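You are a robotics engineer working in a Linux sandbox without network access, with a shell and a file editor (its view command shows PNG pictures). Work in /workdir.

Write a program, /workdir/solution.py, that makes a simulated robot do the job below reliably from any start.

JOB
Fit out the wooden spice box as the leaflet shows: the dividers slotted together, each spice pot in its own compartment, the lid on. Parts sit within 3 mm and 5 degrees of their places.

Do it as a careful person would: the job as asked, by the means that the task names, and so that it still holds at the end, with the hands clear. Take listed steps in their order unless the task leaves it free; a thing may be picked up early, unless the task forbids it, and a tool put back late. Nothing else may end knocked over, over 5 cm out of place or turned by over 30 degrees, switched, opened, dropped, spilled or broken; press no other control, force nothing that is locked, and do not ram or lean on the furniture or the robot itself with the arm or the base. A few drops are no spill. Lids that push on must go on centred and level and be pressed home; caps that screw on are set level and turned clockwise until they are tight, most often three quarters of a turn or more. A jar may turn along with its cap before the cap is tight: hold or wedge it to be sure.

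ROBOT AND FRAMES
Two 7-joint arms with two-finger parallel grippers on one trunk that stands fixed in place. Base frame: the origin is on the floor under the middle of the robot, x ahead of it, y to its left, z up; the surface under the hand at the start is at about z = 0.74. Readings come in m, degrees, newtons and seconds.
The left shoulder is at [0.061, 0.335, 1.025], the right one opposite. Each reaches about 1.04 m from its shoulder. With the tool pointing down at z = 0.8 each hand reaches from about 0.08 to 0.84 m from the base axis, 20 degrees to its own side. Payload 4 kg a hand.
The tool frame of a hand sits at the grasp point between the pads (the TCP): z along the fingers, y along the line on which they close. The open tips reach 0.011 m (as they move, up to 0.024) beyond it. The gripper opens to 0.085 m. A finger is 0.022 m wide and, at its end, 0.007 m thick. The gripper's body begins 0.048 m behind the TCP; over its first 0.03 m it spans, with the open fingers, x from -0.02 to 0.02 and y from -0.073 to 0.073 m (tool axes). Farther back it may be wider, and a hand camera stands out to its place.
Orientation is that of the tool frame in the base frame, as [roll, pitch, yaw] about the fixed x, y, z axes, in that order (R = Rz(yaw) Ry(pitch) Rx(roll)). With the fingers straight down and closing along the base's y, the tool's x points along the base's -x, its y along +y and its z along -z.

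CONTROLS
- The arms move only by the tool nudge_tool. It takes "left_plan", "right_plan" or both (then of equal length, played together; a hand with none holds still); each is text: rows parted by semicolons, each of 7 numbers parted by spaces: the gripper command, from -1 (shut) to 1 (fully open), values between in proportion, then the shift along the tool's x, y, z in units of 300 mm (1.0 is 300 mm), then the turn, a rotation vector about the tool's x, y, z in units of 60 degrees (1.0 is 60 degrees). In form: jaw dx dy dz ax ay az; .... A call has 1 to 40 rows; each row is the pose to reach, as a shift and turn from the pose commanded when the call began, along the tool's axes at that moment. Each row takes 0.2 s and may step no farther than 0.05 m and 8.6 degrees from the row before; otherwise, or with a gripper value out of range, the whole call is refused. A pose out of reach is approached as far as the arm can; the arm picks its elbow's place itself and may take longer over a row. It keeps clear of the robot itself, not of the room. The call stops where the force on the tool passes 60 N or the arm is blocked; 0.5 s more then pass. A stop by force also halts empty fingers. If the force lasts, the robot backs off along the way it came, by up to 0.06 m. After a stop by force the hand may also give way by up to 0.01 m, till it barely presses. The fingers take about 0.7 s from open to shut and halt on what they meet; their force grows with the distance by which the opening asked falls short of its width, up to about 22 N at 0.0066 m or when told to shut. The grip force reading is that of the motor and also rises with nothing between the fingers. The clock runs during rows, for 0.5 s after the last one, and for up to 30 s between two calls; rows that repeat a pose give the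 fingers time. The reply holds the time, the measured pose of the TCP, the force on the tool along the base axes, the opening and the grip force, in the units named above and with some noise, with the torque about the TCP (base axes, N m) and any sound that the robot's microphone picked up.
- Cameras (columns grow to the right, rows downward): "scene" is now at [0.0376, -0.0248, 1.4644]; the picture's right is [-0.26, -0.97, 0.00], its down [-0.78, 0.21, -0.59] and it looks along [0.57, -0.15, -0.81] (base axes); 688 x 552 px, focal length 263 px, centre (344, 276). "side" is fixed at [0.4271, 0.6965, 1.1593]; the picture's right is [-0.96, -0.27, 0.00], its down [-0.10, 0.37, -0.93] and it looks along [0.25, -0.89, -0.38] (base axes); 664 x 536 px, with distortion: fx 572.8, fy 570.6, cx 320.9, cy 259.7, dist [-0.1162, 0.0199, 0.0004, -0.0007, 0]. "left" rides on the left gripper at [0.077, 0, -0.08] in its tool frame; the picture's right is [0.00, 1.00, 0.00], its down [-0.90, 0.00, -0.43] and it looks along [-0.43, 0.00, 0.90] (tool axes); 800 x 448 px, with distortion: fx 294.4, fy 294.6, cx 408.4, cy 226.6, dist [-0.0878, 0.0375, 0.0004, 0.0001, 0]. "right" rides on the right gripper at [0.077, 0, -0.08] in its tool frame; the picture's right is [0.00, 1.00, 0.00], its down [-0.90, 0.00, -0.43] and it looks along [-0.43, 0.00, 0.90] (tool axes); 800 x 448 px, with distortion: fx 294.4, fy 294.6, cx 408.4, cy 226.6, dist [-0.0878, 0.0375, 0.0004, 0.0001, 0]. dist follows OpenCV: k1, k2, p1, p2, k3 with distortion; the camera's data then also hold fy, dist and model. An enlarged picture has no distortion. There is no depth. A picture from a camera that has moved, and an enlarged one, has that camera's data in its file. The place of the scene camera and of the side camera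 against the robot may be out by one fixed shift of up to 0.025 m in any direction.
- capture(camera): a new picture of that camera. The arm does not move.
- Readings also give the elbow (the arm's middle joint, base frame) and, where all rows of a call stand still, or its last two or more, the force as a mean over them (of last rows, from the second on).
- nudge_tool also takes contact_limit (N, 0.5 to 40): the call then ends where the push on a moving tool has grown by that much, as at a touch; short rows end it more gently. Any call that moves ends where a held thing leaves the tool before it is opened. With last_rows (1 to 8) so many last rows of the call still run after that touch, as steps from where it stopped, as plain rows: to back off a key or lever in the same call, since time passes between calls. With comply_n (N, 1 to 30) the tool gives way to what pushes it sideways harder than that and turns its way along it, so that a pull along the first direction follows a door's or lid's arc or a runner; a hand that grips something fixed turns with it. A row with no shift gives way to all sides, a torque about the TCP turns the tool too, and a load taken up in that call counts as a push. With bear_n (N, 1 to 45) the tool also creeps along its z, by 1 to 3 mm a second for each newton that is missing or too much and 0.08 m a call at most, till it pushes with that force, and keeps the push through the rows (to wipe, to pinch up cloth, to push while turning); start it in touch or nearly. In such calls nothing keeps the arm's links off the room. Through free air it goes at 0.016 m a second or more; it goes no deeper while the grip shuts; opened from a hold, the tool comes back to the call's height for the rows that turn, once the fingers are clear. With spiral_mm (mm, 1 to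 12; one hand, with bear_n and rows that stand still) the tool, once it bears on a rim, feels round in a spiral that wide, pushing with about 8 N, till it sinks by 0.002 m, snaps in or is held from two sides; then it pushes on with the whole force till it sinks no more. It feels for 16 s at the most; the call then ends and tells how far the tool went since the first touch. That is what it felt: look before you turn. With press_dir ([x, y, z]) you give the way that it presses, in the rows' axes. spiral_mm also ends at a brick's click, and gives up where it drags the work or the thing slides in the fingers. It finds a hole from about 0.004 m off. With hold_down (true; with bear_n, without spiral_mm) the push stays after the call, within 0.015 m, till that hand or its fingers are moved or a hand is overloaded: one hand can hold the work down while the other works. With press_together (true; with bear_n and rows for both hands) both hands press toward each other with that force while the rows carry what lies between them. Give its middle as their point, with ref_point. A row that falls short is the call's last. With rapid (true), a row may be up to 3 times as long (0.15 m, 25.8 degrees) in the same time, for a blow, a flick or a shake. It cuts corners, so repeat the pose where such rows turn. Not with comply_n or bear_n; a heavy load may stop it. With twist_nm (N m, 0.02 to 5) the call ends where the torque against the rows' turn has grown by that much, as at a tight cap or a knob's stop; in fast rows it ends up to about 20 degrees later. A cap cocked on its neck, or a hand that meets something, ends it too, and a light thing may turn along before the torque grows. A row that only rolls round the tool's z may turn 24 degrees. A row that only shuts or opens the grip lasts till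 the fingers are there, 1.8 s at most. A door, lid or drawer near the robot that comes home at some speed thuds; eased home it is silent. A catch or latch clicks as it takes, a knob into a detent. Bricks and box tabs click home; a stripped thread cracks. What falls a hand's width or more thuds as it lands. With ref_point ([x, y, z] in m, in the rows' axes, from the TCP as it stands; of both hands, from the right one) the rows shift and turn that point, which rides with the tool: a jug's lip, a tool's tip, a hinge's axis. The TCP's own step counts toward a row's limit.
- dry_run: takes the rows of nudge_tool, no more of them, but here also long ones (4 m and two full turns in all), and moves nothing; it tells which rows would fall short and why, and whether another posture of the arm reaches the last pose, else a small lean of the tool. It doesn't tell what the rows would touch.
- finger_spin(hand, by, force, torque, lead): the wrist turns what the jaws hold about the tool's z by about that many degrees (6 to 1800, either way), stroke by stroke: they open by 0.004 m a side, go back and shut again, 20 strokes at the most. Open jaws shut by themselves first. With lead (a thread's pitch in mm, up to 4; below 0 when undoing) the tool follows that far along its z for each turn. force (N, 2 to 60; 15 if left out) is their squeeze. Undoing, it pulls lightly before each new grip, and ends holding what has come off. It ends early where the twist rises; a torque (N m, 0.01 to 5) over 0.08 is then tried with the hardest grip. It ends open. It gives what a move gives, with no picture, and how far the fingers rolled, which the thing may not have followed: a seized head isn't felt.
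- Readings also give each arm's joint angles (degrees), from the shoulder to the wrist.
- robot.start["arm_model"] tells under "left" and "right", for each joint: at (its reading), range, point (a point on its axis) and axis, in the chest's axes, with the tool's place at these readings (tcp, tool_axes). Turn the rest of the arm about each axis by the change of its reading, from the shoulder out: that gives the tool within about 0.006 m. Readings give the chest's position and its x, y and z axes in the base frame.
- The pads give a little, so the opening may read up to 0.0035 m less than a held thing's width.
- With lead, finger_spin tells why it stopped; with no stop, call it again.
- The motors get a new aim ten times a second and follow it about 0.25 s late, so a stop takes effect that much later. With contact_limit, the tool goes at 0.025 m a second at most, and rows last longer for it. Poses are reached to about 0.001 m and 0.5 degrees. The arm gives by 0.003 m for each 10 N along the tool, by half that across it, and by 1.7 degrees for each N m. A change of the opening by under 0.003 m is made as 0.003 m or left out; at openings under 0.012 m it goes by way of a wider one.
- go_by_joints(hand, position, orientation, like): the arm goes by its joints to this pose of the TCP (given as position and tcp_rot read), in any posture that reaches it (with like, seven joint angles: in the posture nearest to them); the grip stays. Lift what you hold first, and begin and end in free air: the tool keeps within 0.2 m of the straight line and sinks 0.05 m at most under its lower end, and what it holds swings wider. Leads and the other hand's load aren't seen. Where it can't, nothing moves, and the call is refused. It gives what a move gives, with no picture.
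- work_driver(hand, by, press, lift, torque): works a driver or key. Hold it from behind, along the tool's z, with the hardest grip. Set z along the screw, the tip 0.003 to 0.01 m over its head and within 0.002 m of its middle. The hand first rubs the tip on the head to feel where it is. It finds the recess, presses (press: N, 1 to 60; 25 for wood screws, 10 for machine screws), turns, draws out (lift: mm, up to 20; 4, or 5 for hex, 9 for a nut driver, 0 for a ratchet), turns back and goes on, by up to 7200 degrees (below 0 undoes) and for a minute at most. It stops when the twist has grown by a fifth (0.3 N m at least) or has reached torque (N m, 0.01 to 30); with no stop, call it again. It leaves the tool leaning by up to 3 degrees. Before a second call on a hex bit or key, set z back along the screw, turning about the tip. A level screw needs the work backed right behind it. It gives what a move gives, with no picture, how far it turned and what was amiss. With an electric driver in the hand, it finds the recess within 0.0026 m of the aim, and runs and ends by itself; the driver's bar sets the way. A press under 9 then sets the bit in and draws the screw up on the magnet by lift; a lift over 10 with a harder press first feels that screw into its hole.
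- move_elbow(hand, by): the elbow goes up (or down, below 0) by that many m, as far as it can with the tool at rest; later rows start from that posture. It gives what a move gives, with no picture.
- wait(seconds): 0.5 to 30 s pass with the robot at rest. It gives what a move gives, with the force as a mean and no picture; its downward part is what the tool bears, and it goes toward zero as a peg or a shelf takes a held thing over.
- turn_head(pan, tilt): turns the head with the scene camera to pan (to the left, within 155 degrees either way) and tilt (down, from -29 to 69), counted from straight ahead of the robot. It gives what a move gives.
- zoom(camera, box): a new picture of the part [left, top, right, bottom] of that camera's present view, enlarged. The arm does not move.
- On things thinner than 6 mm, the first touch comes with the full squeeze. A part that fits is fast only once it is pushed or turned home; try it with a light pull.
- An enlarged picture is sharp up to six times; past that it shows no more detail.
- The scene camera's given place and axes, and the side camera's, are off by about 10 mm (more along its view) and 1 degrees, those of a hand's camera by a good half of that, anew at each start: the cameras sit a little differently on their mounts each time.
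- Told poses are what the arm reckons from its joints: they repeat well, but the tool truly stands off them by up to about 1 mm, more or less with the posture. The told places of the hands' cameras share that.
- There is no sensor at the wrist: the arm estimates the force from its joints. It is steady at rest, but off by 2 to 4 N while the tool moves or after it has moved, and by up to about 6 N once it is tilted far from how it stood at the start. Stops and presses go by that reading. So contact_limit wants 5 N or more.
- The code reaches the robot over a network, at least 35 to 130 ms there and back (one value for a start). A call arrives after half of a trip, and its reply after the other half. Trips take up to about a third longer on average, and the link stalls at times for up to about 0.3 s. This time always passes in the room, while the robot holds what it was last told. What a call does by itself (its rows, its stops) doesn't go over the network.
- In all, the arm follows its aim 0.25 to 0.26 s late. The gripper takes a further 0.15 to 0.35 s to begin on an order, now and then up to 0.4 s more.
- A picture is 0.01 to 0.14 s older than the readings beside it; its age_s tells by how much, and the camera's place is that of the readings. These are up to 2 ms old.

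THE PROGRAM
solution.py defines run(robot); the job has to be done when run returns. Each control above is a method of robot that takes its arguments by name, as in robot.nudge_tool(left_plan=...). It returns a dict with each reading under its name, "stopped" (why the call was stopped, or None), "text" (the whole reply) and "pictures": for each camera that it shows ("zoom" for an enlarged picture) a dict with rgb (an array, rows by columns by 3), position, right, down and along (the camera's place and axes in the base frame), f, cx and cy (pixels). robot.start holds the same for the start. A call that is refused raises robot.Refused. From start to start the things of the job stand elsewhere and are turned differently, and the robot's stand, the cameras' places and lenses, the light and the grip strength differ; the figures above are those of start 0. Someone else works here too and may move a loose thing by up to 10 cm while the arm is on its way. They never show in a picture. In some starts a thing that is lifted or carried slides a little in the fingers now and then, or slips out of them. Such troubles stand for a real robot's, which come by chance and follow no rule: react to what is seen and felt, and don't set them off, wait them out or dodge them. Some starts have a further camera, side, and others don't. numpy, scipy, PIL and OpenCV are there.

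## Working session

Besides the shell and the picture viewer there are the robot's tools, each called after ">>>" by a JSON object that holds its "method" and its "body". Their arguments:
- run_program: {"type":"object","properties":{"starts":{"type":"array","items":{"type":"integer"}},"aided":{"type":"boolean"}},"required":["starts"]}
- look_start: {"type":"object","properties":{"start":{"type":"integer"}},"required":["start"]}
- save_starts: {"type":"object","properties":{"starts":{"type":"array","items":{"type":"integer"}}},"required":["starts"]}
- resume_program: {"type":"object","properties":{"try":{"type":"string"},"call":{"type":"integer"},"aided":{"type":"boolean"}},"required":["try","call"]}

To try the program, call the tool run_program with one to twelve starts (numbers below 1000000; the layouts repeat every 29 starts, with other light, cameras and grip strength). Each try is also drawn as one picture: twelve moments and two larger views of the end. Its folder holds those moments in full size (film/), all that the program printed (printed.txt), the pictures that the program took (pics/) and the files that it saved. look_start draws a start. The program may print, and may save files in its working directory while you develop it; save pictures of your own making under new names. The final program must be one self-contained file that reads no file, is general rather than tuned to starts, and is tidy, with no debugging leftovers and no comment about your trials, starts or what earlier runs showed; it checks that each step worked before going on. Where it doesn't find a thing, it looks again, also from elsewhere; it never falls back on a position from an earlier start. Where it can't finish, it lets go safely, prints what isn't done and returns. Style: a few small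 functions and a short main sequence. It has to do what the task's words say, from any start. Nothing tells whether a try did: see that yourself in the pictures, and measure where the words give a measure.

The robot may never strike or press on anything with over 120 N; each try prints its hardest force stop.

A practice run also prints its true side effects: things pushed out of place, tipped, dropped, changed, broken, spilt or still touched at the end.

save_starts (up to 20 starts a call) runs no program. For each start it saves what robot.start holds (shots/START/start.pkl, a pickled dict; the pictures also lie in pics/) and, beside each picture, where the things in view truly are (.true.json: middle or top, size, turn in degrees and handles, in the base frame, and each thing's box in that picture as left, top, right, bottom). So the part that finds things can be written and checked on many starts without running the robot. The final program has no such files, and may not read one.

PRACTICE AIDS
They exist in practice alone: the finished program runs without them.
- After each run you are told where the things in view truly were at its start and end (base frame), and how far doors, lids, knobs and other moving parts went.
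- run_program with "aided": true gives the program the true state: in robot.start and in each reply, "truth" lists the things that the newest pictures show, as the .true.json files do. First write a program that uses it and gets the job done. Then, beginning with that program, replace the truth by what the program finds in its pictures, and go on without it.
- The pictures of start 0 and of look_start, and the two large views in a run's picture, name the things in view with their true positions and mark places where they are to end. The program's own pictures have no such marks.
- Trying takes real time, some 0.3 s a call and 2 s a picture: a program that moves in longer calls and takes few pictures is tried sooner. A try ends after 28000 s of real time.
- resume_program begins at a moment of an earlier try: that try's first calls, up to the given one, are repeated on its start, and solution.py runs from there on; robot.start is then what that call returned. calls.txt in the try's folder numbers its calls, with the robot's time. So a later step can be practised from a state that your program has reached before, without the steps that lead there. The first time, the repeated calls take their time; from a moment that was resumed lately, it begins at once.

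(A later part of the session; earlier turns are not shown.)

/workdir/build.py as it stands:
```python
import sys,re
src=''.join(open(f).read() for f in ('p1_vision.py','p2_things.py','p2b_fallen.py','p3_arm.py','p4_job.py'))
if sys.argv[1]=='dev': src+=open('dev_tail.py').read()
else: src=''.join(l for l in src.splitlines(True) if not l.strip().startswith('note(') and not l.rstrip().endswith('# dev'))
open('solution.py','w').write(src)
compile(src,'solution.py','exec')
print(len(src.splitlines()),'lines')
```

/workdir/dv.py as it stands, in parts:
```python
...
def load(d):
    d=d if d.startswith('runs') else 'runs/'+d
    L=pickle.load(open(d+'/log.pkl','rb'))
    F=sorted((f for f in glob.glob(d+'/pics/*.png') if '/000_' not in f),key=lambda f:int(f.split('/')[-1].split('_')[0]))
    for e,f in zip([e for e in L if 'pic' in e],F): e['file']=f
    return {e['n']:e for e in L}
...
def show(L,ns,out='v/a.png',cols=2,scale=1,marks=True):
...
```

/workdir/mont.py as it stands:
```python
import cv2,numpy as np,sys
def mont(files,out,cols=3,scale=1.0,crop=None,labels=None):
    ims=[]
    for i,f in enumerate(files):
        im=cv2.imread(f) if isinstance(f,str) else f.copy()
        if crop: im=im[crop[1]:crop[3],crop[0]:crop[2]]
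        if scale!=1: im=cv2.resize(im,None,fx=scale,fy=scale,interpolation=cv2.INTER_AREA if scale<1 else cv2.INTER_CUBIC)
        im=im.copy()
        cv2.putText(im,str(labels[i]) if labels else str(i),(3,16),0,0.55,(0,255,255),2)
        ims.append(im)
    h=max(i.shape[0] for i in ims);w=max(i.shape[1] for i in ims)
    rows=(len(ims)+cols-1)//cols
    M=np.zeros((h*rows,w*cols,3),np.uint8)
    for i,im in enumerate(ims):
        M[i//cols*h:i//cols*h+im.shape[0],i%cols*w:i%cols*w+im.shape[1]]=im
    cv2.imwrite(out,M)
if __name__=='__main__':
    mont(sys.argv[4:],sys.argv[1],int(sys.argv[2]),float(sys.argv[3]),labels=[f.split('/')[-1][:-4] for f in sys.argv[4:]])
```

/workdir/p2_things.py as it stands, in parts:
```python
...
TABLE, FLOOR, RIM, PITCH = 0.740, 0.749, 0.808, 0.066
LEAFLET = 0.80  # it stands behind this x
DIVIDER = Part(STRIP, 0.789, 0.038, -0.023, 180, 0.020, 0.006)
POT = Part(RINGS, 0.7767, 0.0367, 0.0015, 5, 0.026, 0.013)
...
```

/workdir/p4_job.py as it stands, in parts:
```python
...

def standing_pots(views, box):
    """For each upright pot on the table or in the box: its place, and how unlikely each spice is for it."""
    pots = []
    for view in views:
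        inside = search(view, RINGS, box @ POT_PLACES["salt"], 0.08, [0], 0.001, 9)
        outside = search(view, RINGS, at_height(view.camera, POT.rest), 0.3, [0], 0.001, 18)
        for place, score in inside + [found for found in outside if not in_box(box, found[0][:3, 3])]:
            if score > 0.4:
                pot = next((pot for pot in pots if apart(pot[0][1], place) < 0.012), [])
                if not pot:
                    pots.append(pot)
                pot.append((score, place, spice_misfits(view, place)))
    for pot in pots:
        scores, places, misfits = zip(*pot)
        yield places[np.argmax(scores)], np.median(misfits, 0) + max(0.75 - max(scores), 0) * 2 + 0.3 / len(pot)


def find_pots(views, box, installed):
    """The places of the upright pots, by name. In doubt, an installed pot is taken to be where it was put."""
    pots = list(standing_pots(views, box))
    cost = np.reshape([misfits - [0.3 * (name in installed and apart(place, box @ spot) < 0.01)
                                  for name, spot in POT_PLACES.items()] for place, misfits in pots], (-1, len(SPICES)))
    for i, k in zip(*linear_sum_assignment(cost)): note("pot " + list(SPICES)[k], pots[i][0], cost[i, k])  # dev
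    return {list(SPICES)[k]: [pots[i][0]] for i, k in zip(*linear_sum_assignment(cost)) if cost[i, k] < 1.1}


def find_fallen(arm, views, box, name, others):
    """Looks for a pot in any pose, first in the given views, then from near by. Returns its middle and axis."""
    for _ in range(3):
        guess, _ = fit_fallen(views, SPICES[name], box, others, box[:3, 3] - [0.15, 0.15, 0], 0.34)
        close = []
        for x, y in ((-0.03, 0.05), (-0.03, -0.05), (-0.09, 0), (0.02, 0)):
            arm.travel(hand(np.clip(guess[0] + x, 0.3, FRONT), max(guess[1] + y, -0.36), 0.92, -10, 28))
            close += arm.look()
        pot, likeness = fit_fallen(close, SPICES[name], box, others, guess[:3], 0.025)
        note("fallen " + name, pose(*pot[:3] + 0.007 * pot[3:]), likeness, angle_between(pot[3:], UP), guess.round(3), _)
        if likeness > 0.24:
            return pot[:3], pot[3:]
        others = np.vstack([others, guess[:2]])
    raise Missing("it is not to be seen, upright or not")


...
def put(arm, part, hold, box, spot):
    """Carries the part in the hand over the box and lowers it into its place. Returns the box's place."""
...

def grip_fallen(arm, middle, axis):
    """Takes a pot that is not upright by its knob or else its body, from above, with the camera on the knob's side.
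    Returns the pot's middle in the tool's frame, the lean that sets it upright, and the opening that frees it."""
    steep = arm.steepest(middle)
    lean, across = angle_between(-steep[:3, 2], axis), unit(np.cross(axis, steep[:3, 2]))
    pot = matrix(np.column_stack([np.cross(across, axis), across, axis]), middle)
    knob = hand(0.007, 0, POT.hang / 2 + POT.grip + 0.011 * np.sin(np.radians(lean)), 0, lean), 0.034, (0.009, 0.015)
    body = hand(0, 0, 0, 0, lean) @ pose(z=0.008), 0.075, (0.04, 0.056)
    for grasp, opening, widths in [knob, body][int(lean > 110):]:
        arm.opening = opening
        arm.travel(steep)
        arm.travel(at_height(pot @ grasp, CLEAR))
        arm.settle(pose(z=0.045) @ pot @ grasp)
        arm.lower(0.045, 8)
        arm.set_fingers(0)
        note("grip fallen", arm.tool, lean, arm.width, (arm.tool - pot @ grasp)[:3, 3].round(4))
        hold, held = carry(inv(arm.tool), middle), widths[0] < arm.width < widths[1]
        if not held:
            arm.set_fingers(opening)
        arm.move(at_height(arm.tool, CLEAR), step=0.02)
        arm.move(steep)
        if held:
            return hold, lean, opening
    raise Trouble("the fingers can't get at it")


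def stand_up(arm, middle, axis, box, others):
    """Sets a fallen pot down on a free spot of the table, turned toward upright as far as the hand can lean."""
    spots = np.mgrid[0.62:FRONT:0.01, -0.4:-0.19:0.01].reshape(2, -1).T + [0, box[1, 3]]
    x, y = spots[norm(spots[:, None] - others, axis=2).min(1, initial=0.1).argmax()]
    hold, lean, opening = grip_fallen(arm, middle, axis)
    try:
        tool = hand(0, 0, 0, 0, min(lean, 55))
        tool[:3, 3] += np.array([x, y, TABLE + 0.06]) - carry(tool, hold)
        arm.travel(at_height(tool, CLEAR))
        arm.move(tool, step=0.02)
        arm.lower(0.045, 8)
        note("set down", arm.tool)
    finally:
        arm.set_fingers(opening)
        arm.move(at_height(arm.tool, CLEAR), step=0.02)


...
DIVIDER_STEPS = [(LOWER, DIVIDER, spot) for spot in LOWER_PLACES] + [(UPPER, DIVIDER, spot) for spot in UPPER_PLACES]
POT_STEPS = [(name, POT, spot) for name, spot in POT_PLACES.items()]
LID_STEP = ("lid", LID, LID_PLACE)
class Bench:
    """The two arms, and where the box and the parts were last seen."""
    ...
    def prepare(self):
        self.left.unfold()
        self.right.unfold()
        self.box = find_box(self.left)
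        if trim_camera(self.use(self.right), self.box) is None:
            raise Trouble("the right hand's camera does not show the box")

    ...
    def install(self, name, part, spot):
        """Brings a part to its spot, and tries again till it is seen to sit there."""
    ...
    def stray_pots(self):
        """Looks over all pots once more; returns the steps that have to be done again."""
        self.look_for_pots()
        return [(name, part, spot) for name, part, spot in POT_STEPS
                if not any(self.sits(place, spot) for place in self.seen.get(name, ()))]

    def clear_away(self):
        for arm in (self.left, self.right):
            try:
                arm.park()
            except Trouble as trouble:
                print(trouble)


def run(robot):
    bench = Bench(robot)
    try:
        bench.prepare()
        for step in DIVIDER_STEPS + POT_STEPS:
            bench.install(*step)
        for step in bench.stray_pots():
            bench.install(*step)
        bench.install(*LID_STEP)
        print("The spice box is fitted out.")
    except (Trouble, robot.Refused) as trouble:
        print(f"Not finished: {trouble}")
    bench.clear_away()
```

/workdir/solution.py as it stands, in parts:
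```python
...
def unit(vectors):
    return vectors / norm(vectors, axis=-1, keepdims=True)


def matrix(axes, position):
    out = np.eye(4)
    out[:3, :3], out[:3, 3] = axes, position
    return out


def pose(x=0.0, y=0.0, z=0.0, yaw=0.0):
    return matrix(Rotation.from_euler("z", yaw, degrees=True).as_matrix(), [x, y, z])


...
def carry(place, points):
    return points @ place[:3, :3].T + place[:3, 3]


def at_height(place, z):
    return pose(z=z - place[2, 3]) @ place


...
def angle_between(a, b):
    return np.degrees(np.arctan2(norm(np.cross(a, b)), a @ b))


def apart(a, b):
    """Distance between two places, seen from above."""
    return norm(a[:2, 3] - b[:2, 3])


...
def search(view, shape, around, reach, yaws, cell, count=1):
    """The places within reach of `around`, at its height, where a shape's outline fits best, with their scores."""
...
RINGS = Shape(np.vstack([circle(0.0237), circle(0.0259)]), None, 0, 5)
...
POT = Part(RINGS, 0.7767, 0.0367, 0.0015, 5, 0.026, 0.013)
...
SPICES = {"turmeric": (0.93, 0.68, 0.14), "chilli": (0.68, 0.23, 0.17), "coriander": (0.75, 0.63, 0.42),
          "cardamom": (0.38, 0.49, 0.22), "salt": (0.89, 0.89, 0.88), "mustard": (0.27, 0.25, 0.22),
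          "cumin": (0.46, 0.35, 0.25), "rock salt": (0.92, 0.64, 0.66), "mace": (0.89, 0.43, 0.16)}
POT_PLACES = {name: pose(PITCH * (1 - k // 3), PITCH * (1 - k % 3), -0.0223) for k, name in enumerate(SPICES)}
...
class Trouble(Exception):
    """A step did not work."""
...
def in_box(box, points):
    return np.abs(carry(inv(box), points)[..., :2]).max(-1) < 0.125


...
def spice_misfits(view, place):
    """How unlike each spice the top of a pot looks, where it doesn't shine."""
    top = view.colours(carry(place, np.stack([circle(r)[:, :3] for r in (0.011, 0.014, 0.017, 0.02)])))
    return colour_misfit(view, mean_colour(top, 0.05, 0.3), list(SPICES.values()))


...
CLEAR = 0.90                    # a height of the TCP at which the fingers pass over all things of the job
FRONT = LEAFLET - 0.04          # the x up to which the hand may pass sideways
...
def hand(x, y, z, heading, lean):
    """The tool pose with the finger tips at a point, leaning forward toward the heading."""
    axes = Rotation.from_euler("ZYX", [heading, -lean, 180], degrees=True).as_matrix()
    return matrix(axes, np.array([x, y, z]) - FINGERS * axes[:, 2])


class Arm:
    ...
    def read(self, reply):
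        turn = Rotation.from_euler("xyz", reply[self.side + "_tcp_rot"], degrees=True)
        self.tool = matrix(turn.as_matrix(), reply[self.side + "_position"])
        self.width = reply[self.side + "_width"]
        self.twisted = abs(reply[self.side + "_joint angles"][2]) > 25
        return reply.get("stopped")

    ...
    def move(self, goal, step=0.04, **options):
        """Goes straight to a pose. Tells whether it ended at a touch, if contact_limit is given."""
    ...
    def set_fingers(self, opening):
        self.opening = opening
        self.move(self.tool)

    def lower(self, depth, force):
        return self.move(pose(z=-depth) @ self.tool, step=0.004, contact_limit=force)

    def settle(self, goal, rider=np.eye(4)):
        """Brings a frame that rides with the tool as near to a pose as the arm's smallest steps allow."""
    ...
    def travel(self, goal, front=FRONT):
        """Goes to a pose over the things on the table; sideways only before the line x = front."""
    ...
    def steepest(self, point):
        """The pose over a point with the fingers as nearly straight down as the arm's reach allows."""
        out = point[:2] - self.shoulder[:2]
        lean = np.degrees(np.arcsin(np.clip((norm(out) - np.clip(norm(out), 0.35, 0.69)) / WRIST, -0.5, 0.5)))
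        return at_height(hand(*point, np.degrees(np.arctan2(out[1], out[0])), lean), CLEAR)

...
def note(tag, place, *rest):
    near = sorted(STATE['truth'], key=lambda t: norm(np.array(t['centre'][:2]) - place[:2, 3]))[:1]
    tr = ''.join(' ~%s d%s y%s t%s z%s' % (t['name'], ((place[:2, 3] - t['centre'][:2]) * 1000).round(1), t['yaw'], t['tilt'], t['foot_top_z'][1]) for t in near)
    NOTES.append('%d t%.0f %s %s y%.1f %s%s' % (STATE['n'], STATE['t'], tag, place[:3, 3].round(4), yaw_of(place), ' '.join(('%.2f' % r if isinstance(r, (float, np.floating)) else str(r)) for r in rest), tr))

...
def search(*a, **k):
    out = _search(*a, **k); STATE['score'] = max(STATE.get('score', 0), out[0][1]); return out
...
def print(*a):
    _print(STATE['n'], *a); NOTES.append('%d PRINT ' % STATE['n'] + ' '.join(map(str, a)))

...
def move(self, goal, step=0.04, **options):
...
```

View /workdir/v/a.png

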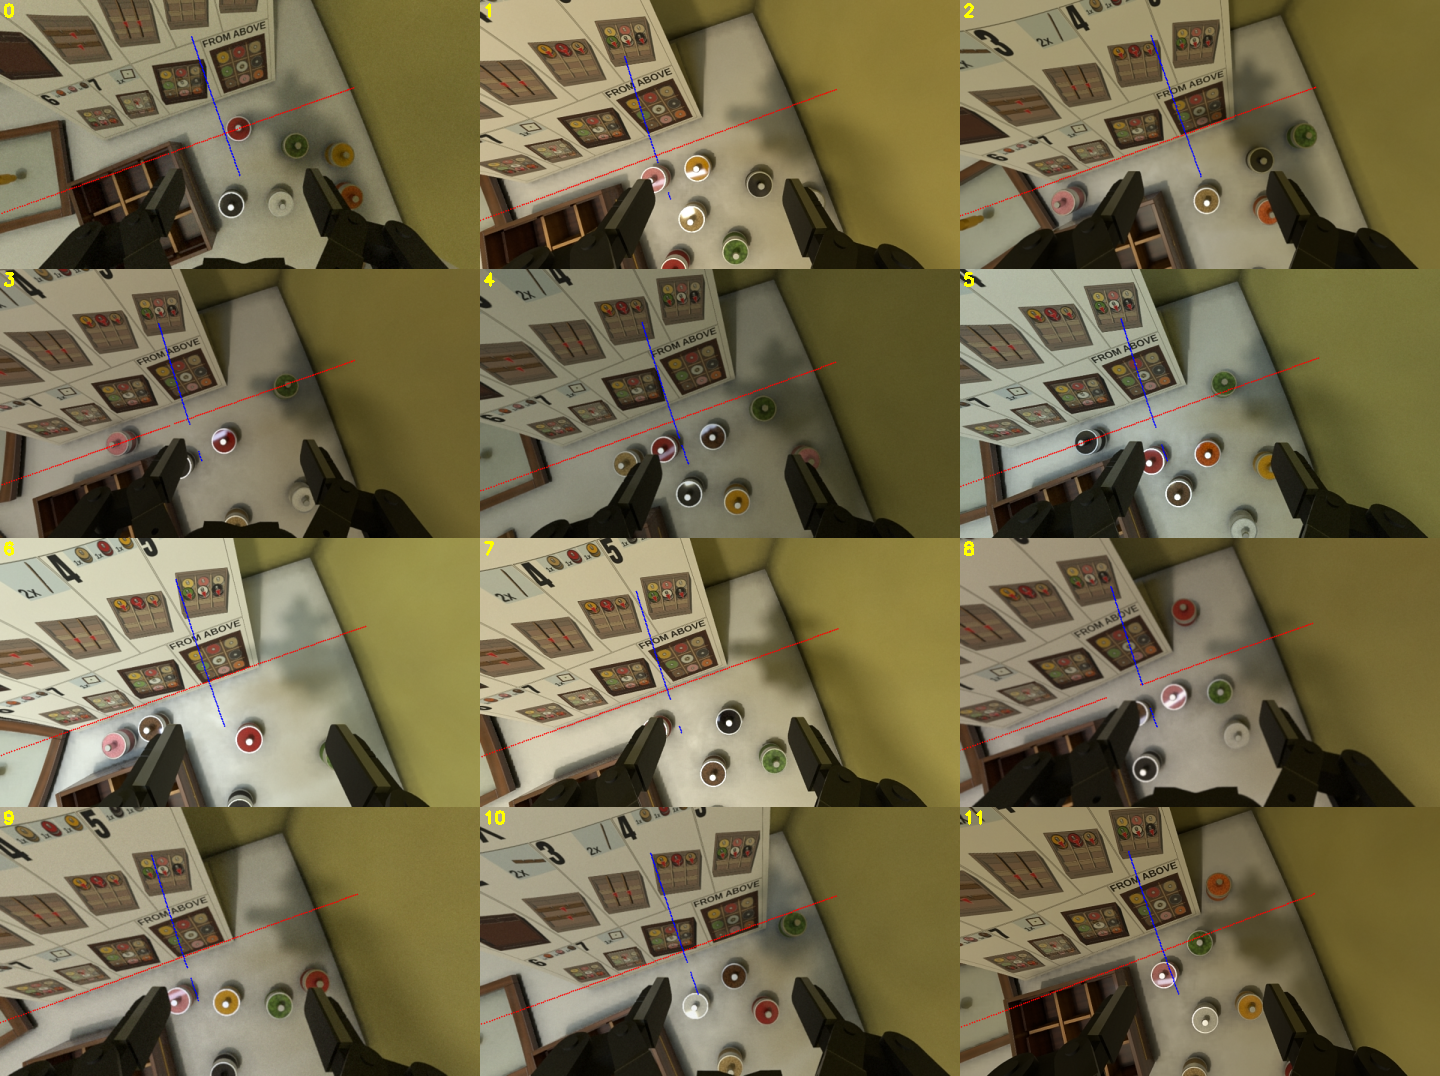

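```bash
cd /workdir && grep -lE "go home" runs/01[3-8]_*/printed.txt | xargs grep -c "go home"; grep -H "lid: the left" runs/01[3-8]_*/printed.txt | cut -c1-150
python3 - <<'E'
s=open('p4_job.py').read()
a=s.index('def standing_pots'); b=s.index('def find_fallen')
s=s[:a]+'''def standing_pots(views, box):
    """For each upright pot on the table or in the box: its place, and how unlike each spice it looks."""
    pots = []
    for view in views:
        inside = search(view, RINGS, box @ POT_PLACES["salt"], 0.08, [0], 0.001, 9)
        outside = search(view, RINGS, at_height(view.camera, POT.rest), 0.3, [0], 0.001, 18)
        for place, score in inside + [found for found in outside if not in_box(box, found[0][:3, 3])]:
            if score > 0.4:
                pot = next((pot for pot in pots if apart(pot[0][1], place) < 0.012), [])
                if not pot:
                    pots.append(pot)
                pot.append((score, place, spice_misfits(view, place)))
    for pot in pots:
        scores, places, misfits = zip(*pot)
        place = places[np.argmax(scores)]
        if max(scores) > (0.72 if in_box(box, place[:3, 3]) else 0.54):  # an empty compartment looks a little round
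            yield place, np.median(misfits, 0)


def find_pots(views, box, installed):
    """The places of the upright pots, by name. In doubt, an installed pot is taken to be where it was put."""
    pots, unlike = list(standing_pots(views, box)), 0.42
    cost = np.reshape([misfits - [0.2 * (name in installed and apart(place, box @ spot) < 0.01)
                                  for name, spot in POT_PLACES.items()] for place, misfits in pots], (-1, len(SPICES)))
    pairs = zip(*linear_sum_assignment(np.minimum(cost, unlike)))
    for i, k in zip(*linear_sum_assignment(np.minimum(cost, unlike))): note("pot " + list(SPICES)[k], pots[i][0], cost[i, k])  # dev
    return {list(SPICES)[k]: [pots[i][0]] for i, k in pairs if cost[i, k] < unlike}


'''+s[b:]
a=s.index('def grip_fallen'); b=s.index('def stand_up')
s=s[:a]+'''def fallen_grasps(steep, middle, axis, box):
    """Ways to take a fallen pot with the fingers along those of a steep tool pose: by its knob or its body, with the
    camera on the knob's side, or by top and bottom where it lies in a compartment. Each has a pose, a width and a gap."""
    lean, across = angle_between(-steep[:3, 2], axis), unit(np.cross(axis, steep[:3, 2]))
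    pot = matrix(np.column_stack([np.cross(across, axis), across, axis]), middle)
    over = pot @ hand(0, 0, 0, 0, lean)
    knob = pot @ hand(0.007, 0, POT.hang / 2 + POT.grip + 0.011 * np.sin(np.radians(lean)), 0, lean), POT.width, 0.021
    body = over @ pose(z=0.008), 0.052, 0.023
    faces = over @ pose(z=-0.013, yaw=np.copysign(90, over[:3, 1] @ steep[:3, 0])), POT.hang, 0.009
    return [faces, knob] if in_box(box, middle) and abs(axis[2]) < 0.2 else [knob, body][int(lean > 110):]


def grip_fallen(arm, middle, axis, box):
    """Lifts a pot that is not upright. Returns its middle in the tool's frame, and the opening that frees it."""
    steep = arm.steepest(middle)
    for grasp, width, gap in fallen_grasps(steep, middle, axis, box):
        arm.opening = width + gap
        arm.travel(steep)
        arm.travel(at_height(grasp, CLEAR))
        arm.settle(pose(z=0.045) @ grasp)
        arm.lower(0.045, 8)
        arm.set_fingers(0)
        note("grip fallen", arm.tool, width, arm.width, (arm.tool - grasp)[:3, 3].round(4))
        hold, held = carry(inv(arm.tool), middle), 0.75 * width < arm.width < width + 0.004
        if not held:
            arm.set_fingers(width + gap)
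        arm.move(at_height(arm.tool, CLEAR), step=0.02)
        arm.move(steep)
        if held:
            return hold, width + gap
    raise Trouble("the fingers can't get at it")


'''+s[b:]
s=s.replace('''    hold, lean, opening = grip_fallen(arm, middle, axis)
    try:
        tool = hand(0, 0, 0, 0, min(lean, 55))
''','''    hold, opening = grip_fallen(arm, middle, axis, box)
    try:
        tool = hand(0, 0, 0, 0, min(angle_between(-arm.tool[:3, 2], axis), 55))
''')
a=s.index('def run(robot)')
s=s[:a]+'''def run(robot):
    bench, steps = Bench(robot), DIVIDER_STEPS + POT_STEPS + [LID_STEP]
    try:
        bench.prepare()
        while len(steps) > 1:
            bench.install(*steps[0])
            del steps[0]
        for step in bench.stray_pots() + steps:
            bench.install(*step)
        print("The spice box is fitted out.")
    except (Trouble, robot.Refused) as trouble:
        print(f"Not finished: {trouble}. Still to go in: {', '.join(name for name, _, _ in steps)}.")
    bench.clear_away()
'''
open('p4_job.py','w').write(s)
E
cat > x_pots.py <<'E'


def _main(robot):
    b = Bench(robot)
    try:
        b.prepare()
        b.install(*POT_STEPS[0])
    except Trouble as trouble:
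        print(trouble)
    b.clear_away()
E
python3 build.py dev && cat x_pots.py >> solution.py
```

```text
runs/014_start16/printed.txt:1
runs/015_start42/printed.txt:1
runs/017_start1/printed.txt:12
runs/017_start12/printed.txt:12
runs/017_start4/printed.txt:12
runs/017_start7/printed.txt:24
runs/014_start3/printed.txt:443 lid: the left arm stopped: stopped in row 5 (left hand): the held thing left the tool; the commanded pose is now the m
1017 lines
```

>>> {"method": "resume_program", "body": {"try": "018_start4", "call": 222, "aided": true}}

```text
start 4: the program ran to its end; ended at 534 s after 169 calls; force stops 0; side effects: none; picture: runs/019_start4/film.png
truly, at the start (base frame, m): spice box middle [0.532, -0.001, 0.774], turned -92.0 degrees; slotted divider middle [0.573, 0.249, 0.77], turned -83.0 degrees; slotted divider middle [0.606, 0.253, 0.77], turned -83.0 degrees; slotted divider middle [0.64, 0.257, 0.77], turned -83.0 degrees; slotted divider middle [0.674, 0.262, 0.77], turned -83.0 degrees; turmeric pot middle [0.602, -0.277, 0.765], turned 106.0 degrees; chilli pot middle [0.748, -0.173, 0.765], turned 132.0 degrees; coriander pot middle [0.747, -0.089, 0.765], turned 173.0 degrees; cardamom pot middle [0.757, -0.391, 0.765], turned 96.0 degrees; salt pot middle [0.454, -0.286, 0.765], turned 173.0 degrees; mustard pot middle [0.648, -0.193, 0.765], turned -119.0 degrees; cumin pot middle [0.739, -0.275, 0.765], turned 164.0 degrees; rock salt pot middle [0.628, -0.439, 0.765], turned -88.0 degrees; mace pot middle [0.43, -0.415, 0.765], turned -136.0 degrees; glazed lid middle [0.866, 0.216, 0.758], turned -87.0 degrees; divider rest middle [0.623, 0.255, 0.752], turned -83.0 degrees
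truly, at the end (base frame, m): spice box middle [0.532, -0.001, 0.774], turned -92.0 degrees; slotted divider middle [0.53, -0.034, 0.768], turned -2.0 degrees; slotted divider middle [0.564, -0.002, 0.768], turned -92.0 degrees; slotted divider middle [0.533, 0.032, 0.768], turned -2.0 degrees; slotted divider middle [0.499, 0.0, 0.768], turned -92.0 degrees; turmeric pot middle [0.601, 0.063, 0.774], turned -97.0 degrees; chilli pot middle [0.748, -0.173, 0.765], turned 132.0 degrees; coriander pot middle [0.747, -0.089, 0.765], turned 173.0 degrees; cardamom pot middle [0.757, -0.391, 0.765], turned 96.0 degrees; salt pot middle [0.454, -0.286, 0.765], turned 173.0 degrees; mustard pot middle [0.648, -0.193, 0.765], turned -119.0 degrees; cumin pot middle [0.739, -0.275, 0.765], turned 164.0 degrees; rock salt pot middle [0.628, -0.439, 0.765], turned -88.0 degrees; mace pot middle [0.43, -0.415, 0.765], turned -136.0 degrees; glazed lid middle [0.866, 0.216, 0.758], turned -87.0 degrees; green mould lid middle [0.55, 0.44, 0.75], turned -90.0 degrees
38 turmeric: it is not to be seen
50 turmeric: it is not to be seen
96 turmeric: it is not to be seen
calls 169 robot s 534.2 real s 252
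```

>>> {"method": "resume_program", "body": {"try": "018_start11", "call": 330, "aided": true}}

```text
start 11: the program ran to its end; ended at 756 s after 218 calls; force stops 0; side effects: none; picture: runs/020_start11/film.png
truly, at the start (base frame, m): spice box middle [0.696, -0.028, 0.774], turned -95.0 degrees; slotted divider middle [0.493, 0.195, 0.77], turned -71.0 degrees; slotted divider middle [0.526, 0.206, 0.77], turned -71.0 degrees; slotted divider middle [0.558, 0.217, 0.77], turned -71.0 degrees; slotted divider middle [0.59, 0.229, 0.77], turned -71.0 degrees; turmeric pot middle [0.63, -0.357, 0.765], turned 167.0 degrees; chilli pot middle [0.452, -0.404, 0.765], turned -106.0 degrees; coriander pot middle [0.537, -0.203, 0.765], turned 2.0 degrees; cardamom pot middle [0.784, -0.309, 0.765], turned -144.0 degrees; salt pot middle [0.639, -0.265, 0.765], turned -67.0 degrees; mustard pot middle [0.416, -0.204, 0.765], turned -47.0 degrees; cumin pot middle [0.497, -0.103, 0.765], turned 130.0 degrees; rock salt pot middle [0.75, -0.22, 0.765], turned 37.0 degrees; mace pot middle [0.883, -0.388, 0.765], turned 67.0 degrees; glazed lid middle [0.84, 0.217, 0.758], turned -91.0 degrees; divider rest middle [0.542, 0.212, 0.752], turned -71.0 degrees
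truly, at the end (base frame, m): spice box middle [0.696, -0.028, 0.774], turned -95.0 degrees; slotted divider middle [0.693, -0.062, 0.768], turned -5.0 degrees; slotted divider middle [0.729, -0.032, 0.768], turned -95.0 degrees; slotted divider middle [0.699, 0.005, 0.768], turned -5.0 degrees; slotted divider middle [0.663, -0.026, 0.768], turned -95.0 degrees; turmeric pot middle [0.768, 0.031, 0.774], turned -65.0 degrees; chilli pot middle [0.452, -0.404, 0.765], turned -106.0 degrees; coriander pot middle [0.537, -0.203, 0.765], turned 2.0 degrees; cardamom pot middle [0.784, -0.309, 0.765], turned -144.0 degrees; salt pot middle [0.639, -0.265, 0.765], turned -67.0 degrees; mustard pot middle [0.416, -0.204, 0.765], turned -47.0 degrees; cumin pot middle [0.497, -0.103, 0.765], turned 130.0 degrees; rock salt pot middle [0.75, -0.22, 0.765], turned 37.0 degrees; mace pot middle [0.883, -0.388, 0.765], turned 67.0 degrees; glazed lid middle [0.84, 0.217, 0.758], turned -91.0 degrees; green mould lid middle [0.55, 0.44, 0.75], turned -90.0 degrees
38 turmeric: it is not to be seen
50 turmeric: it is not to be seen
98 turmeric: it is not to be seen
136 turmeric: it is not to be seen, upright or not
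181 turmeric: the right arm stopped: stopped in row 6 (right hand): the arm was blocked; the commanded pose is now the measured one
calls 218 robot s 755.6 real s 311
```

>>> {"method": "resume_program", "body": {"try": "018_start10", "call": 365, "aided": true}}

```text
start 10: the program ran to its end; ended at 854 s after 217 calls; force stops 0; side effects: none; picture: runs/021_start10/film.png
truly, at the start (base frame, m): spice box middle [0.613, -0.019, 0.774], turned -86.0 degrees; slotted divider middle [0.495, 0.228, 0.77], turned -99.0 degrees; slotted divider middle [0.528, 0.222, 0.77], turned -99.0 degrees; slotted divider middle [0.562, 0.217, 0.77], turned -99.0 degrees; slotted divider middle [0.596, 0.212, 0.77], turned -99.0 degrees; turmeric pot middle [0.304, -0.223, 0.765], turned -48.0 degrees; chilli pot middle [0.622, -0.343, 0.765], turned -170.0 degrees; coriander pot middle [0.544, -0.237, 0.765], turned -154.0 degrees; cardamom pot middle [0.77, -0.463, 0.765], turned 10.0 degrees; salt pot middle [0.683, -0.213, 0.765], turned 31.0 degrees; mustard pot middle [0.437, -0.222, 0.765], turned 128.0 degrees; cumin pot middle [0.712, -0.306, 0.765], turned -105.0 degrees; rock salt pot middle [0.406, -0.073, 0.765], turned 86.0 degrees; mace pot middle [0.557, -0.454, 0.765], turned -85.0 degrees; glazed lid middle [0.767, 0.258, 0.758], turned -88.0 degrees; divider rest middle [0.545, 0.22, 0.752], turned -99.0 degrees
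truly, at the end (base frame, m): spice box middle [0.613, -0.019, 0.774], turned -86.0 degrees; slotted divider middle [0.611, 0.014, 0.768], turned 4.0 degrees; slotted divider middle [0.58, -0.022, 0.768], turned -86.0 degrees; slotted divider middle [0.616, -0.052, 0.768], turned 4.0 degrees; slotted divider middle [0.646, -0.017, 0.768], turned -86.0 degrees; turmeric pot middle [0.675, 0.052, 0.774], turned -147.0 degrees; chilli pot middle [0.622, -0.343, 0.765], turned -170.0 degrees; coriander pot middle [0.544, -0.237, 0.765], turned -154.0 degrees; cardamom pot middle [0.77, -0.463, 0.765], turned 10.0 degrees; salt pot middle [0.683, -0.213, 0.765], turned 31.0 degrees; mustard pot middle [0.437, -0.222, 0.765], turned 128.0 degrees; cumin pot middle [0.712, -0.306, 0.765], turned -105.0 degrees; rock salt pot middle [0.406, -0.073, 0.765], turned 86.0 degrees; mace pot middle [0.557, -0.454, 0.765], turned -85.0 degrees; glazed lid middle [0.767, 0.258, 0.758], turned -88.0 degrees; green mould lid middle [0.5, 0.44, 0.75], turned -90.0 degrees
38 turmeric: it is not to be seen
50 turmeric: it is not to be seen
100 turmeric: it is not to be seen
129 turmeric: the right arm stopped: stopped in row 1 (right hand): the held thing left the tool; the commanded pose is now the measured one
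142 turmeric: it is not to be seen
calls 217 robot s 853.9 real s 313
```

```bash
cd /workdir && for r in 019_start4 020_start11 021_start10; do echo == $r; grep -E "fallen|set down|PRINT|STOP|DONE" runs/$r/notes.txt | sed 's/  */ /g' | cut -c1-190; done; python3 - <<'E'
exec(open('/workdir/dv.py').read())
L=load('020_start11')
for n in range(168,183):
    e=L[n];r=e['rep']
    print(n,e['tag'].split('/')[-3:-1],e['call'],np.round(r['right_position'],3),np.round(r['right_tcp_rot']),np.round(r['right_joint angles']),np.round(r['right_wrist_force']),r['right_width'],np.round(r['right_elbow'],2))
E
```

```text
== 019_start4
38 PRINT turmeric: it is not to be seen
50 PRINT turmeric: it is not to be seen
70 t367 fallen turmeric [ 0.5941 -0.0706 0.7768] y0.0 0.27 91.79 [ 0.594 -0.063 0.778 0.161 -0.986 -0.05 ] 0.22 ~turmeric pot d[0.1 0.4] y-172.0 t90 z0.806
77 t383 grip fallen [ 0.5933 -0.0633 0.8138] y8.8 0.04 0.04 [0.0003 0.0003 0.0003] ~turmeric pot d[-0.7 7.7] y-172.0 t90 z0.806
82 t394 set down [ 0.5904 -0.3307 0.7881] y0.2 ~rock salt pot d[-37.6 108.3] y-88.0 t0 z0.791
96 PRINT turmeric: it is not to be seen
118 t446 fallen turmeric [ 0.6237 -0.3403 0.765 ] y0.0 0.31 87.39 [ 0.624 -0.334 0.766 -0.01 -0.995 0.099] 0.34 ~turmeric pot d[ 0.7 -0.3] y180.0 t90 z0.802
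125 t463 grip fallen [ 0.6233 -0.364 0.7833] y-90.4 0.01 0.01 [-0.0002 0.0004 0.0007] ~turmeric pot d[ 0.3 -24. ] y180.0 t90 z0.802
130 t476 set down [ 0.6239 -0.3324 0.8027] y0.0 ~turmeric pot d[0.9 7.6] y180.0 t90 z0.802
168 t531 DONE turmeric [0.6017 0.0627 0.7862] y18.1 [1.3 0.6 0. ] ~turmeric pot d[ 0.7 -0.3] y-97.0 t0 z0.8
== 020_start11
38 PRINT turmeric: it is not to be seen
50 PRINT turmeric: it is not to be seen
70 t506 fallen turmeric [ 0.7645 -0.0389 0.7789] y0.0 0.28 89.54 [ 0.753 -0.036 0.783 0.997 -0.02 -0.077] 0.20 ~turmeric pot d[ 0.5 -0.9] y-95.0 t90 z0.812
79 t524 grip fallen [ 0.7512 -0.0412 0.8154] y86.0 0.04 0.04 [0.0005 0.0001 0.0008] ~turmeric pot d[-12.8 -3.2] y-95.0 t90 z0.812
84 t536 set down [ 0.5912 -0.4293 0.7905] y0.3 ~chilli pot d[139.2 -25.3] y-106.0 t0 z0.791
98 PRINT turmeric: it is not to be seen
120 t588 fallen turmeric [ 0.6216 -0.4303 0.7678] y0.0 0.24 88.42 [ 0.621 -0.424 0.765 0.23 -0.97 0.083] 0.34 ~turmeric pot d[-0.4 -0.3] y-167.0 t90 z0.794
128 t606 fallen turmeric [ 0.7491 -0.0262 0.7632] y0.0 0.10 144.91 [ 0.745 -0.025 0.777 -0.33 0.503 -0.799] 0.11 ~slotted divider d[20.1 5.8] y-95.0 t0 z0.787
136 t621 fallen turmeric [ 0.7087 -0.034 0.7588] y0.0 0.11 135.72 [ 0.711 -0.038 0.765 0.557 -0.343 -0.757] 0.11 ~spice box d[12.7 -6. ] y-95.0 t0 z0.808
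136 PRINT turmeric: it is not to be seen, upright or not
156 t649 fallen turmeric [ 0.622 -0.4303 0.7656] y0.0 0.25 89.48 [ 0.621 -0.421 0.765 0.281 -0.94 -0.193] 0.34 ~turmeric pot d[ 0. -0.3] y-167.0 t90 z0.794
167 t668 grip fallen [ 0.6292 -0.4533 0.8231] y-77.7 0.01 0.00 [0.0021 0.0004 0.0408] ~turmeric pot d[ 7.2 -23.3] y-167.0 t90 z0.794
175 t686 grip fallen [ 0.6204 -0.4231 0.7813] y-77.7 0.05 0.05 [-0.0001 0.0004 0.0003] ~turmeric pot d[-1.6 6.9] y-167.0 t90 z0.794
179 STOP stopped in row 6 (right hand): the arm was blocked; the commanded pose is now the measured one
181 PRINT turmeric: the right arm stopped: stopped in row 6 (right hand): the arm was blocked; the commanded pose is now the measured one
217 t752 DONE turmeric [0.7687 0.0303 0.7857] y29.9 [-0. 0.3 0. ] ~turmeric pot d[ 0.7 -0.7] y-65.0 t0 z0.8
== 021_start10
38 PRINT turmeric: it is not to be seen
50 PRINT turmeric: it is not to be seen
70 t594 fallen turmeric [ 0.6152 -0.0176 0.7743] y0.0 0.29 88.57 [ 0.616 -0.01 0.778 0.065 -0.997 -0.033] 0.27 ~turmeric pot d[0.2 0.4] y4.0 t90 z0.811
81 t615 grip fallen [ 0.6151 -0.0103 0.8103] y4.6 0.04 0.04 [ 0.0005 0.0003 -0.0003] ~turmeric pot d[0.1 7.7] y4.0 t90 z0.811
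86 t627 set down [ 0.652 -0.4182 0.7866] y0.4 ~chilli pot d[ 30. -75.2] y-170.0 t0 z0.791
100 PRINT turmeric: it is not to be seen
122 t682 fallen turmeric [ 0.6796 -0.4174 0.7741] y0.0 0.27 104.52 [ 0.678 -0.417 0.77 0.016 -1. 0.025] 0.29 ~turmeric pot d[1.6 8.6] y0.0 t90 z0.802
129 STOP stopped in row 1 (right hand): the held thing left the tool; the commanded pose is now the measured one
129 PRINT turmeric: the right arm stopped: stopped in row 1 (right hand): the held thing left the tool; the commanded pose is now the measured one
142 PRINT turmeric: it is not to be seen
162 t748 fallen turmeric [ 0.675 -0.4244 0.7672] y0.0 0.28 89.37 [ 0.675 -0.418 0.766 -0. -0.997 0.074] 0.35 ~turmeric pot d[1. 0.6] y2.0 t90 z0.803
168 t763 grip fallen [ 0.6762 -0.4498 0.7944] y-88.6 0.01 0.00 [ 0.0006 -0.0015 0.0105] ~turmeric pot d[ 2.2 -24.8] y2.0 t90 z0.803
176 t783 grip fallen [ 0.675 -0.4175 0.7837] y-88.6 0.05 0.06 [ 0.0002 -0.0001 0.0011] ~turmeric pot d[1. 7.5] y2.0 t90 z0.803
181 t796 set down [ 0.6667 -0.4191 0.7883] y-0.2 ~turmeric pot d[-7.3 5.9] y2.0 t90 z0.803
216 t850 DONE turmeric [0.6752 0.052 0.7859] y28.9 [0.7 0.2 0. ] ~turmeric pot d[ 0.2 -0. ] y-147.0 t0 z0.8
168 ['grip_fallen', 'set_fingers'] nudge_tool [ 0.629 -0.453  0.823] [-180.   -1.  -78.] [-10.  48.   3.  75.  -2.  56. -64.] [ 0.  3. -1.] 0.0339 [ 0.37 -0.39  1.3 ]
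169 ['stand_up', 'grip_fallen'] nudge_tool [ 0.629 -0.453  0.9  ] [-180.   -1.  -78.] [-10.  43.   4.  70.  -2.  66. -64.] [-2.  1.  2.] 0.0339 [ 0.34 -0.39  1.33]
170 ['stand_up', 'grip_fallen'] nudge_tool [ 0.62  -0.424  0.9  ] [-180.    0.   -9.] [-16.  43. -13.  72.   9.  66.  -6.] [-1. -2.  1.] 0.0339 [ 0.33 -0.42  1.33]
171 ['grip_fallen', 'travel'] nudge_tool [ 0.62  -0.423  0.9  ] [-180.    0.   -9.] [-16.  43. -13.  72.   9.  66.  -6.] [ 0. -1.  1.] 0.0753 [ 0.33 -0.42  1.33]
172 ['grip_fallen', 'travel'] nudge_tool [ 0.62  -0.424  0.9  ] [180.  -0. -78.] [ -8.  42.   4.  72.  -2.  66. -66.] [-0. -1.  2.] 0.0753 [ 0.34 -0.37  1.34]
173 ['grip_fallen', 'settle'] nudge_tool [ 0.62  -0.424  0.826] [180.  -0. -78.] [ -8.  47.   4.  77.  -3.  56. -66.] [-3. -2.  1.] 0.0753 [ 0.36 -0.38  1.31]
174 ['grip_fallen', 'lower'] nudge_tool [ 0.62  -0.423  0.781] [180.  -0. -78.] [ -8.  51.   4.  79.  -4.  50. -66.] [ 1. -1.  2.] 0.0753 [ 0.38 -0.38  1.29]
175 ['grip_fallen', 'set_fingers'] nudge_tool [ 0.62  -0.423  0.781] [180.  -0. -78.] [ -8.  51.   4.  79.  -3.  50. -66.] [ 1. -1.  2.] 0.0523 [ 0.38 -0.38  1.29]
176 ['stand_up', 'grip_fallen'] nudge_tool [ 0.62  -0.423  0.9  ] [180.  -0. -78.] [ -8.  42.   3.  72.  -2.  66. -67.] [-1. -1. -0.] 0.0523 [ 0.34 -0.37  1.34]
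177 ['stand_up', 'grip_fallen'] nudge_tool [ 0.621 -0.423  0.899] [-180.    0.   -9.] [-16.  43. -13.  72.  10.  67.  -6.] [-1. -2. -0.] 0.0523 [ 0.33 -0.42  1.33]
178 ['stand_up', 'travel'] nudge_tool [ 0.607 -0.429  0.9  ] [180. -55.   0.] [-32.  34. -18. 131.  13. -36.   8.] [ 1. -1. -1.] 0.0523 [ 0.25 -0.46  1.38]
179 ['rescue', 'stand_up'] nudge_tool [ 0.611 -0.424  0.832] [178. -56.   2.] [-26.  47. -11. 132.  14. -53.  10.] [ 3. -0.  3.] 0.0523 [ 0.33 -0.47  1.32]
180 ['stand_up', 'set_fingers'] nudge_tool [ 0.611 -0.424  0.832] [178. -56.   2.] [-26.  46. -11. 133.  14. -53.  10.] [ 3. -1.  4.] 0.0753 [ 0.33 -0.47  1.32]
181 ['rescue', 'stand_up'] nudge_tool [ 0.611 -0.424  0.9  ] [178. -56.   2.] [-28.  34. -13. 132.  16. -40.   5.] [-0.  0.  1.] 0.0753 [ 0.27 -0.45  1.37]
182 ['survey', 'travel'] nudge_tool [ 0.648 -0.022  1.02 ] [180. -30.  15.] [ 49.  32.  30.  78. -14.  44.  -5.] [ 0. -3.  3.] 0.085 [ 0.22 -0.16  1.38]
```

```bash
cd /workdir && python3 - <<'E'
exec(open('/workdir/dv.py').read())
for d,ns in(('020_start11',range(160,169)),('021_start10',range(163,170))):
  L=load(d)
  for n in ns:
    e=L[n];r=e['rep']
    print(n,e['tag'].split('/')[-2:-1],np.round(r['right_position'],3),np.round(r['right_tcp_rot']),np.round(r['right_wrist_force']),np.round(r['right_torque'],1),r['right_width'],(r['stopped'] or '')[:70])
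L=load('021_start10'); show(L,[116,118,120,122],marks=False,scale=.8)
E
```

```text
160 ['settle'] [ 0.628 -0.452  0.828] [-180.   -0.  -78.] [-0.  4.  6.] [-0.8 -0.2 -0. ] 0.0335 
161 ['settle'] [ 0.627 -0.451  0.828] [-180.   -0.  -77.] [-1.  7.  6.] [-1.1 -0.2  0. ] 0.0335 
162 ['settle'] [ 0.628 -0.452  0.827] [-180.   -0.  -78.] [-3.  9.  6.] [-1.2 -0.6 -0.1] 0.0335 
163 ['settle'] [ 0.628 -0.452  0.827] [-180.   -0.  -78.] [-4. 12.  6.] [-1.6 -0.5 -0.2] 0.0335 
164 ['settle'] [ 0.627 -0.452  0.828] [180.  -0. -78.] [-5. 15.  5.] [-2.  -0.6 -0.4] 0.0335 
165 ['settle'] [ 0.627 -0.451  0.828] [-180.   -0.  -78.] [-4. 18.  6.] [-2.1 -0.6 -0.2] 0.0335 
166 ['lower'] [ 0.629 -0.452  0.822] [-180.   -2.  -78.] [-0.  2. -2.] [-0.4 -0.2 -0. ] 0.0335 stopped in row 4 (right hand): the force on the tool changed by as muc
167 ['set_fingers'] [ 0.629 -0.453  0.823] [-180.   -1.  -78.] [ 0.  3. -1.] [-0.2  0.  -0.1] 0.0 
168 ['set_fingers'] [ 0.629 -0.453  0.823] [-180.   -1.  -78.] [ 0.  3. -1.] [-0.2  0.  -0.1] 0.0339 
163 ['travel'] [ 0.674 -0.417  0.9  ] [180.   0.  -8.] [-1.  0. -0.] [-0.2 -0.2  0.1] 0.034 
164 ['travel'] [ 0.676 -0.448  0.9  ] [-180.    0.  -89.] [-0.  2.  0.] [-0.5 -0.1 -0. ] 0.034 
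165 ['settle'] [ 0.675 -0.449  0.829] [-180.    0.  -88.] [-1.  1. -0.] [-0.1 -0.2  0.1] 0.034 
166 ['settle'] [ 0.676 -0.448  0.829] [-180.    0.  -88.] [-1.  0. -1.] [-0.1 -0.2  0.1] 0.034 
167 ['lower'] [ 0.675 -0.45   0.793] [180.   0. -88.] [-0.  1.  1.] [-0.1 -0.   0.1] 0.034 stopped in row 13 (right hand): the force on the tool changed by as mu
168 ['set_fingers'] [ 0.676 -0.45   0.794] [-180.    0.  -89.] [-1.  1.  2.] [-0.2 -0.1  0.1] 0.0 
169 ['set_fingers'] [ 0.676 -0.45   0.792] [-180.    0.  -89.] [-0.  1. -0.] [-0.2 -0.  -0. ] 0.034 
```

View /workdir/v/a.png

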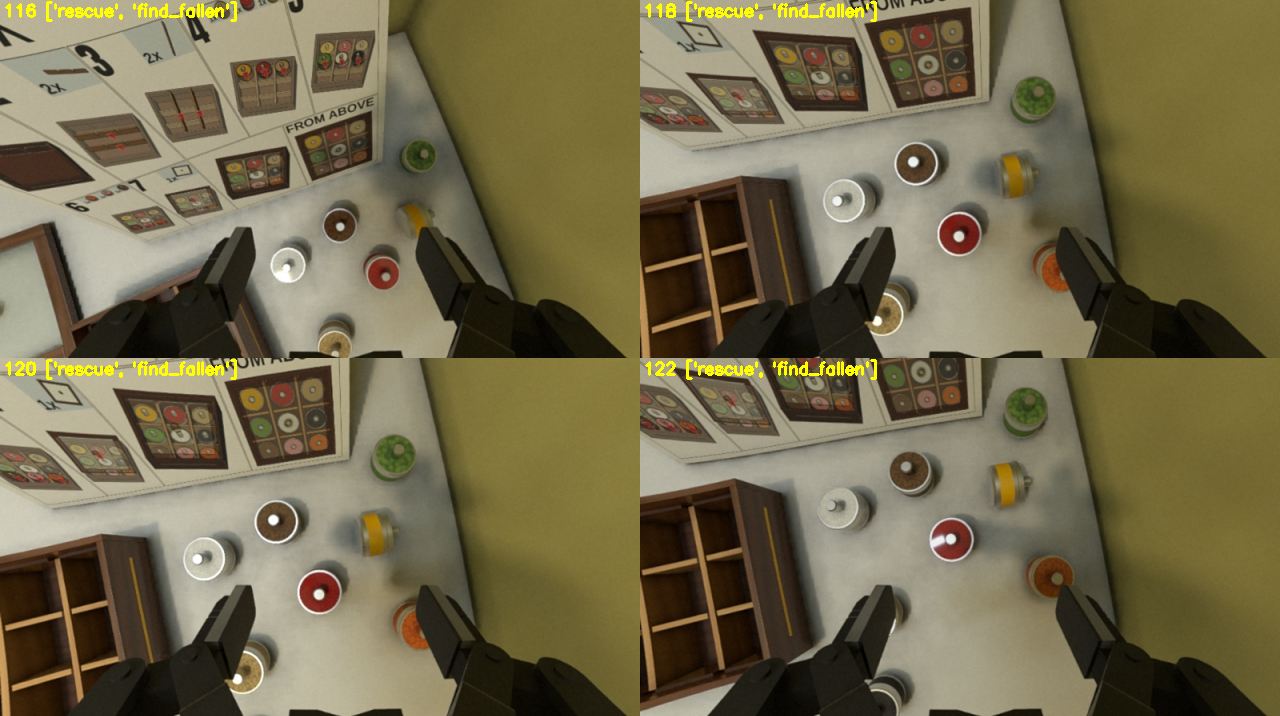

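```bash
cd /workdir && python3 - <<'E'
s=open('p4_job.py').read()
s=s.replace('''    return [faces, knob] if in_box(box, middle) and abs(axis[2]) < 0.2 else [knob, body][int(lean > 110):]
''','''    lying = abs(axis[2]) < 0.2
    ways = [faces, knob] if lying and in_box(box, middle) else [knob] * int(lean < 110) + [body] + [faces] * int(lying)
    return [way for way in ways if (way[0] @ pose(x=0.1))[1, 3] > box[1, 3] + WALL]
''')
s=s.replace("np.mgrid[0.62:FRONT:0.01, -0.4:-0.19:0.01]","np.mgrid[0.64:FRONT:0.01, WALL + 0.135:-0.19:0.01]").replace("axis), 55))","axis), 50))")
s=s.replace("if likeness > 0.24:","if likeness > 0.21:")
s=s.replace("camera on the knob's side, or by top and bottom where it lies in a compartment. Each has a pose, a width and a gap.","camera on the knob's side, or by top and bottom. Each way has a pose, a width, and a gap to open by.")
open('p4_job.py','w').write(s)
s=open('p2_things.py').read()
s=s.replace("LEAFLET = 0.80  # it stands behind this x\n","LEAFLET, WALL = 0.80, -0.505  # the leaflet stands behind this x, the wall beyond this y from the box\n")
open('p2_things.py','w').write(s)
E
python3 build.py dev && cat x_inject.py >> solution.py
```

```text
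1019 lines
```

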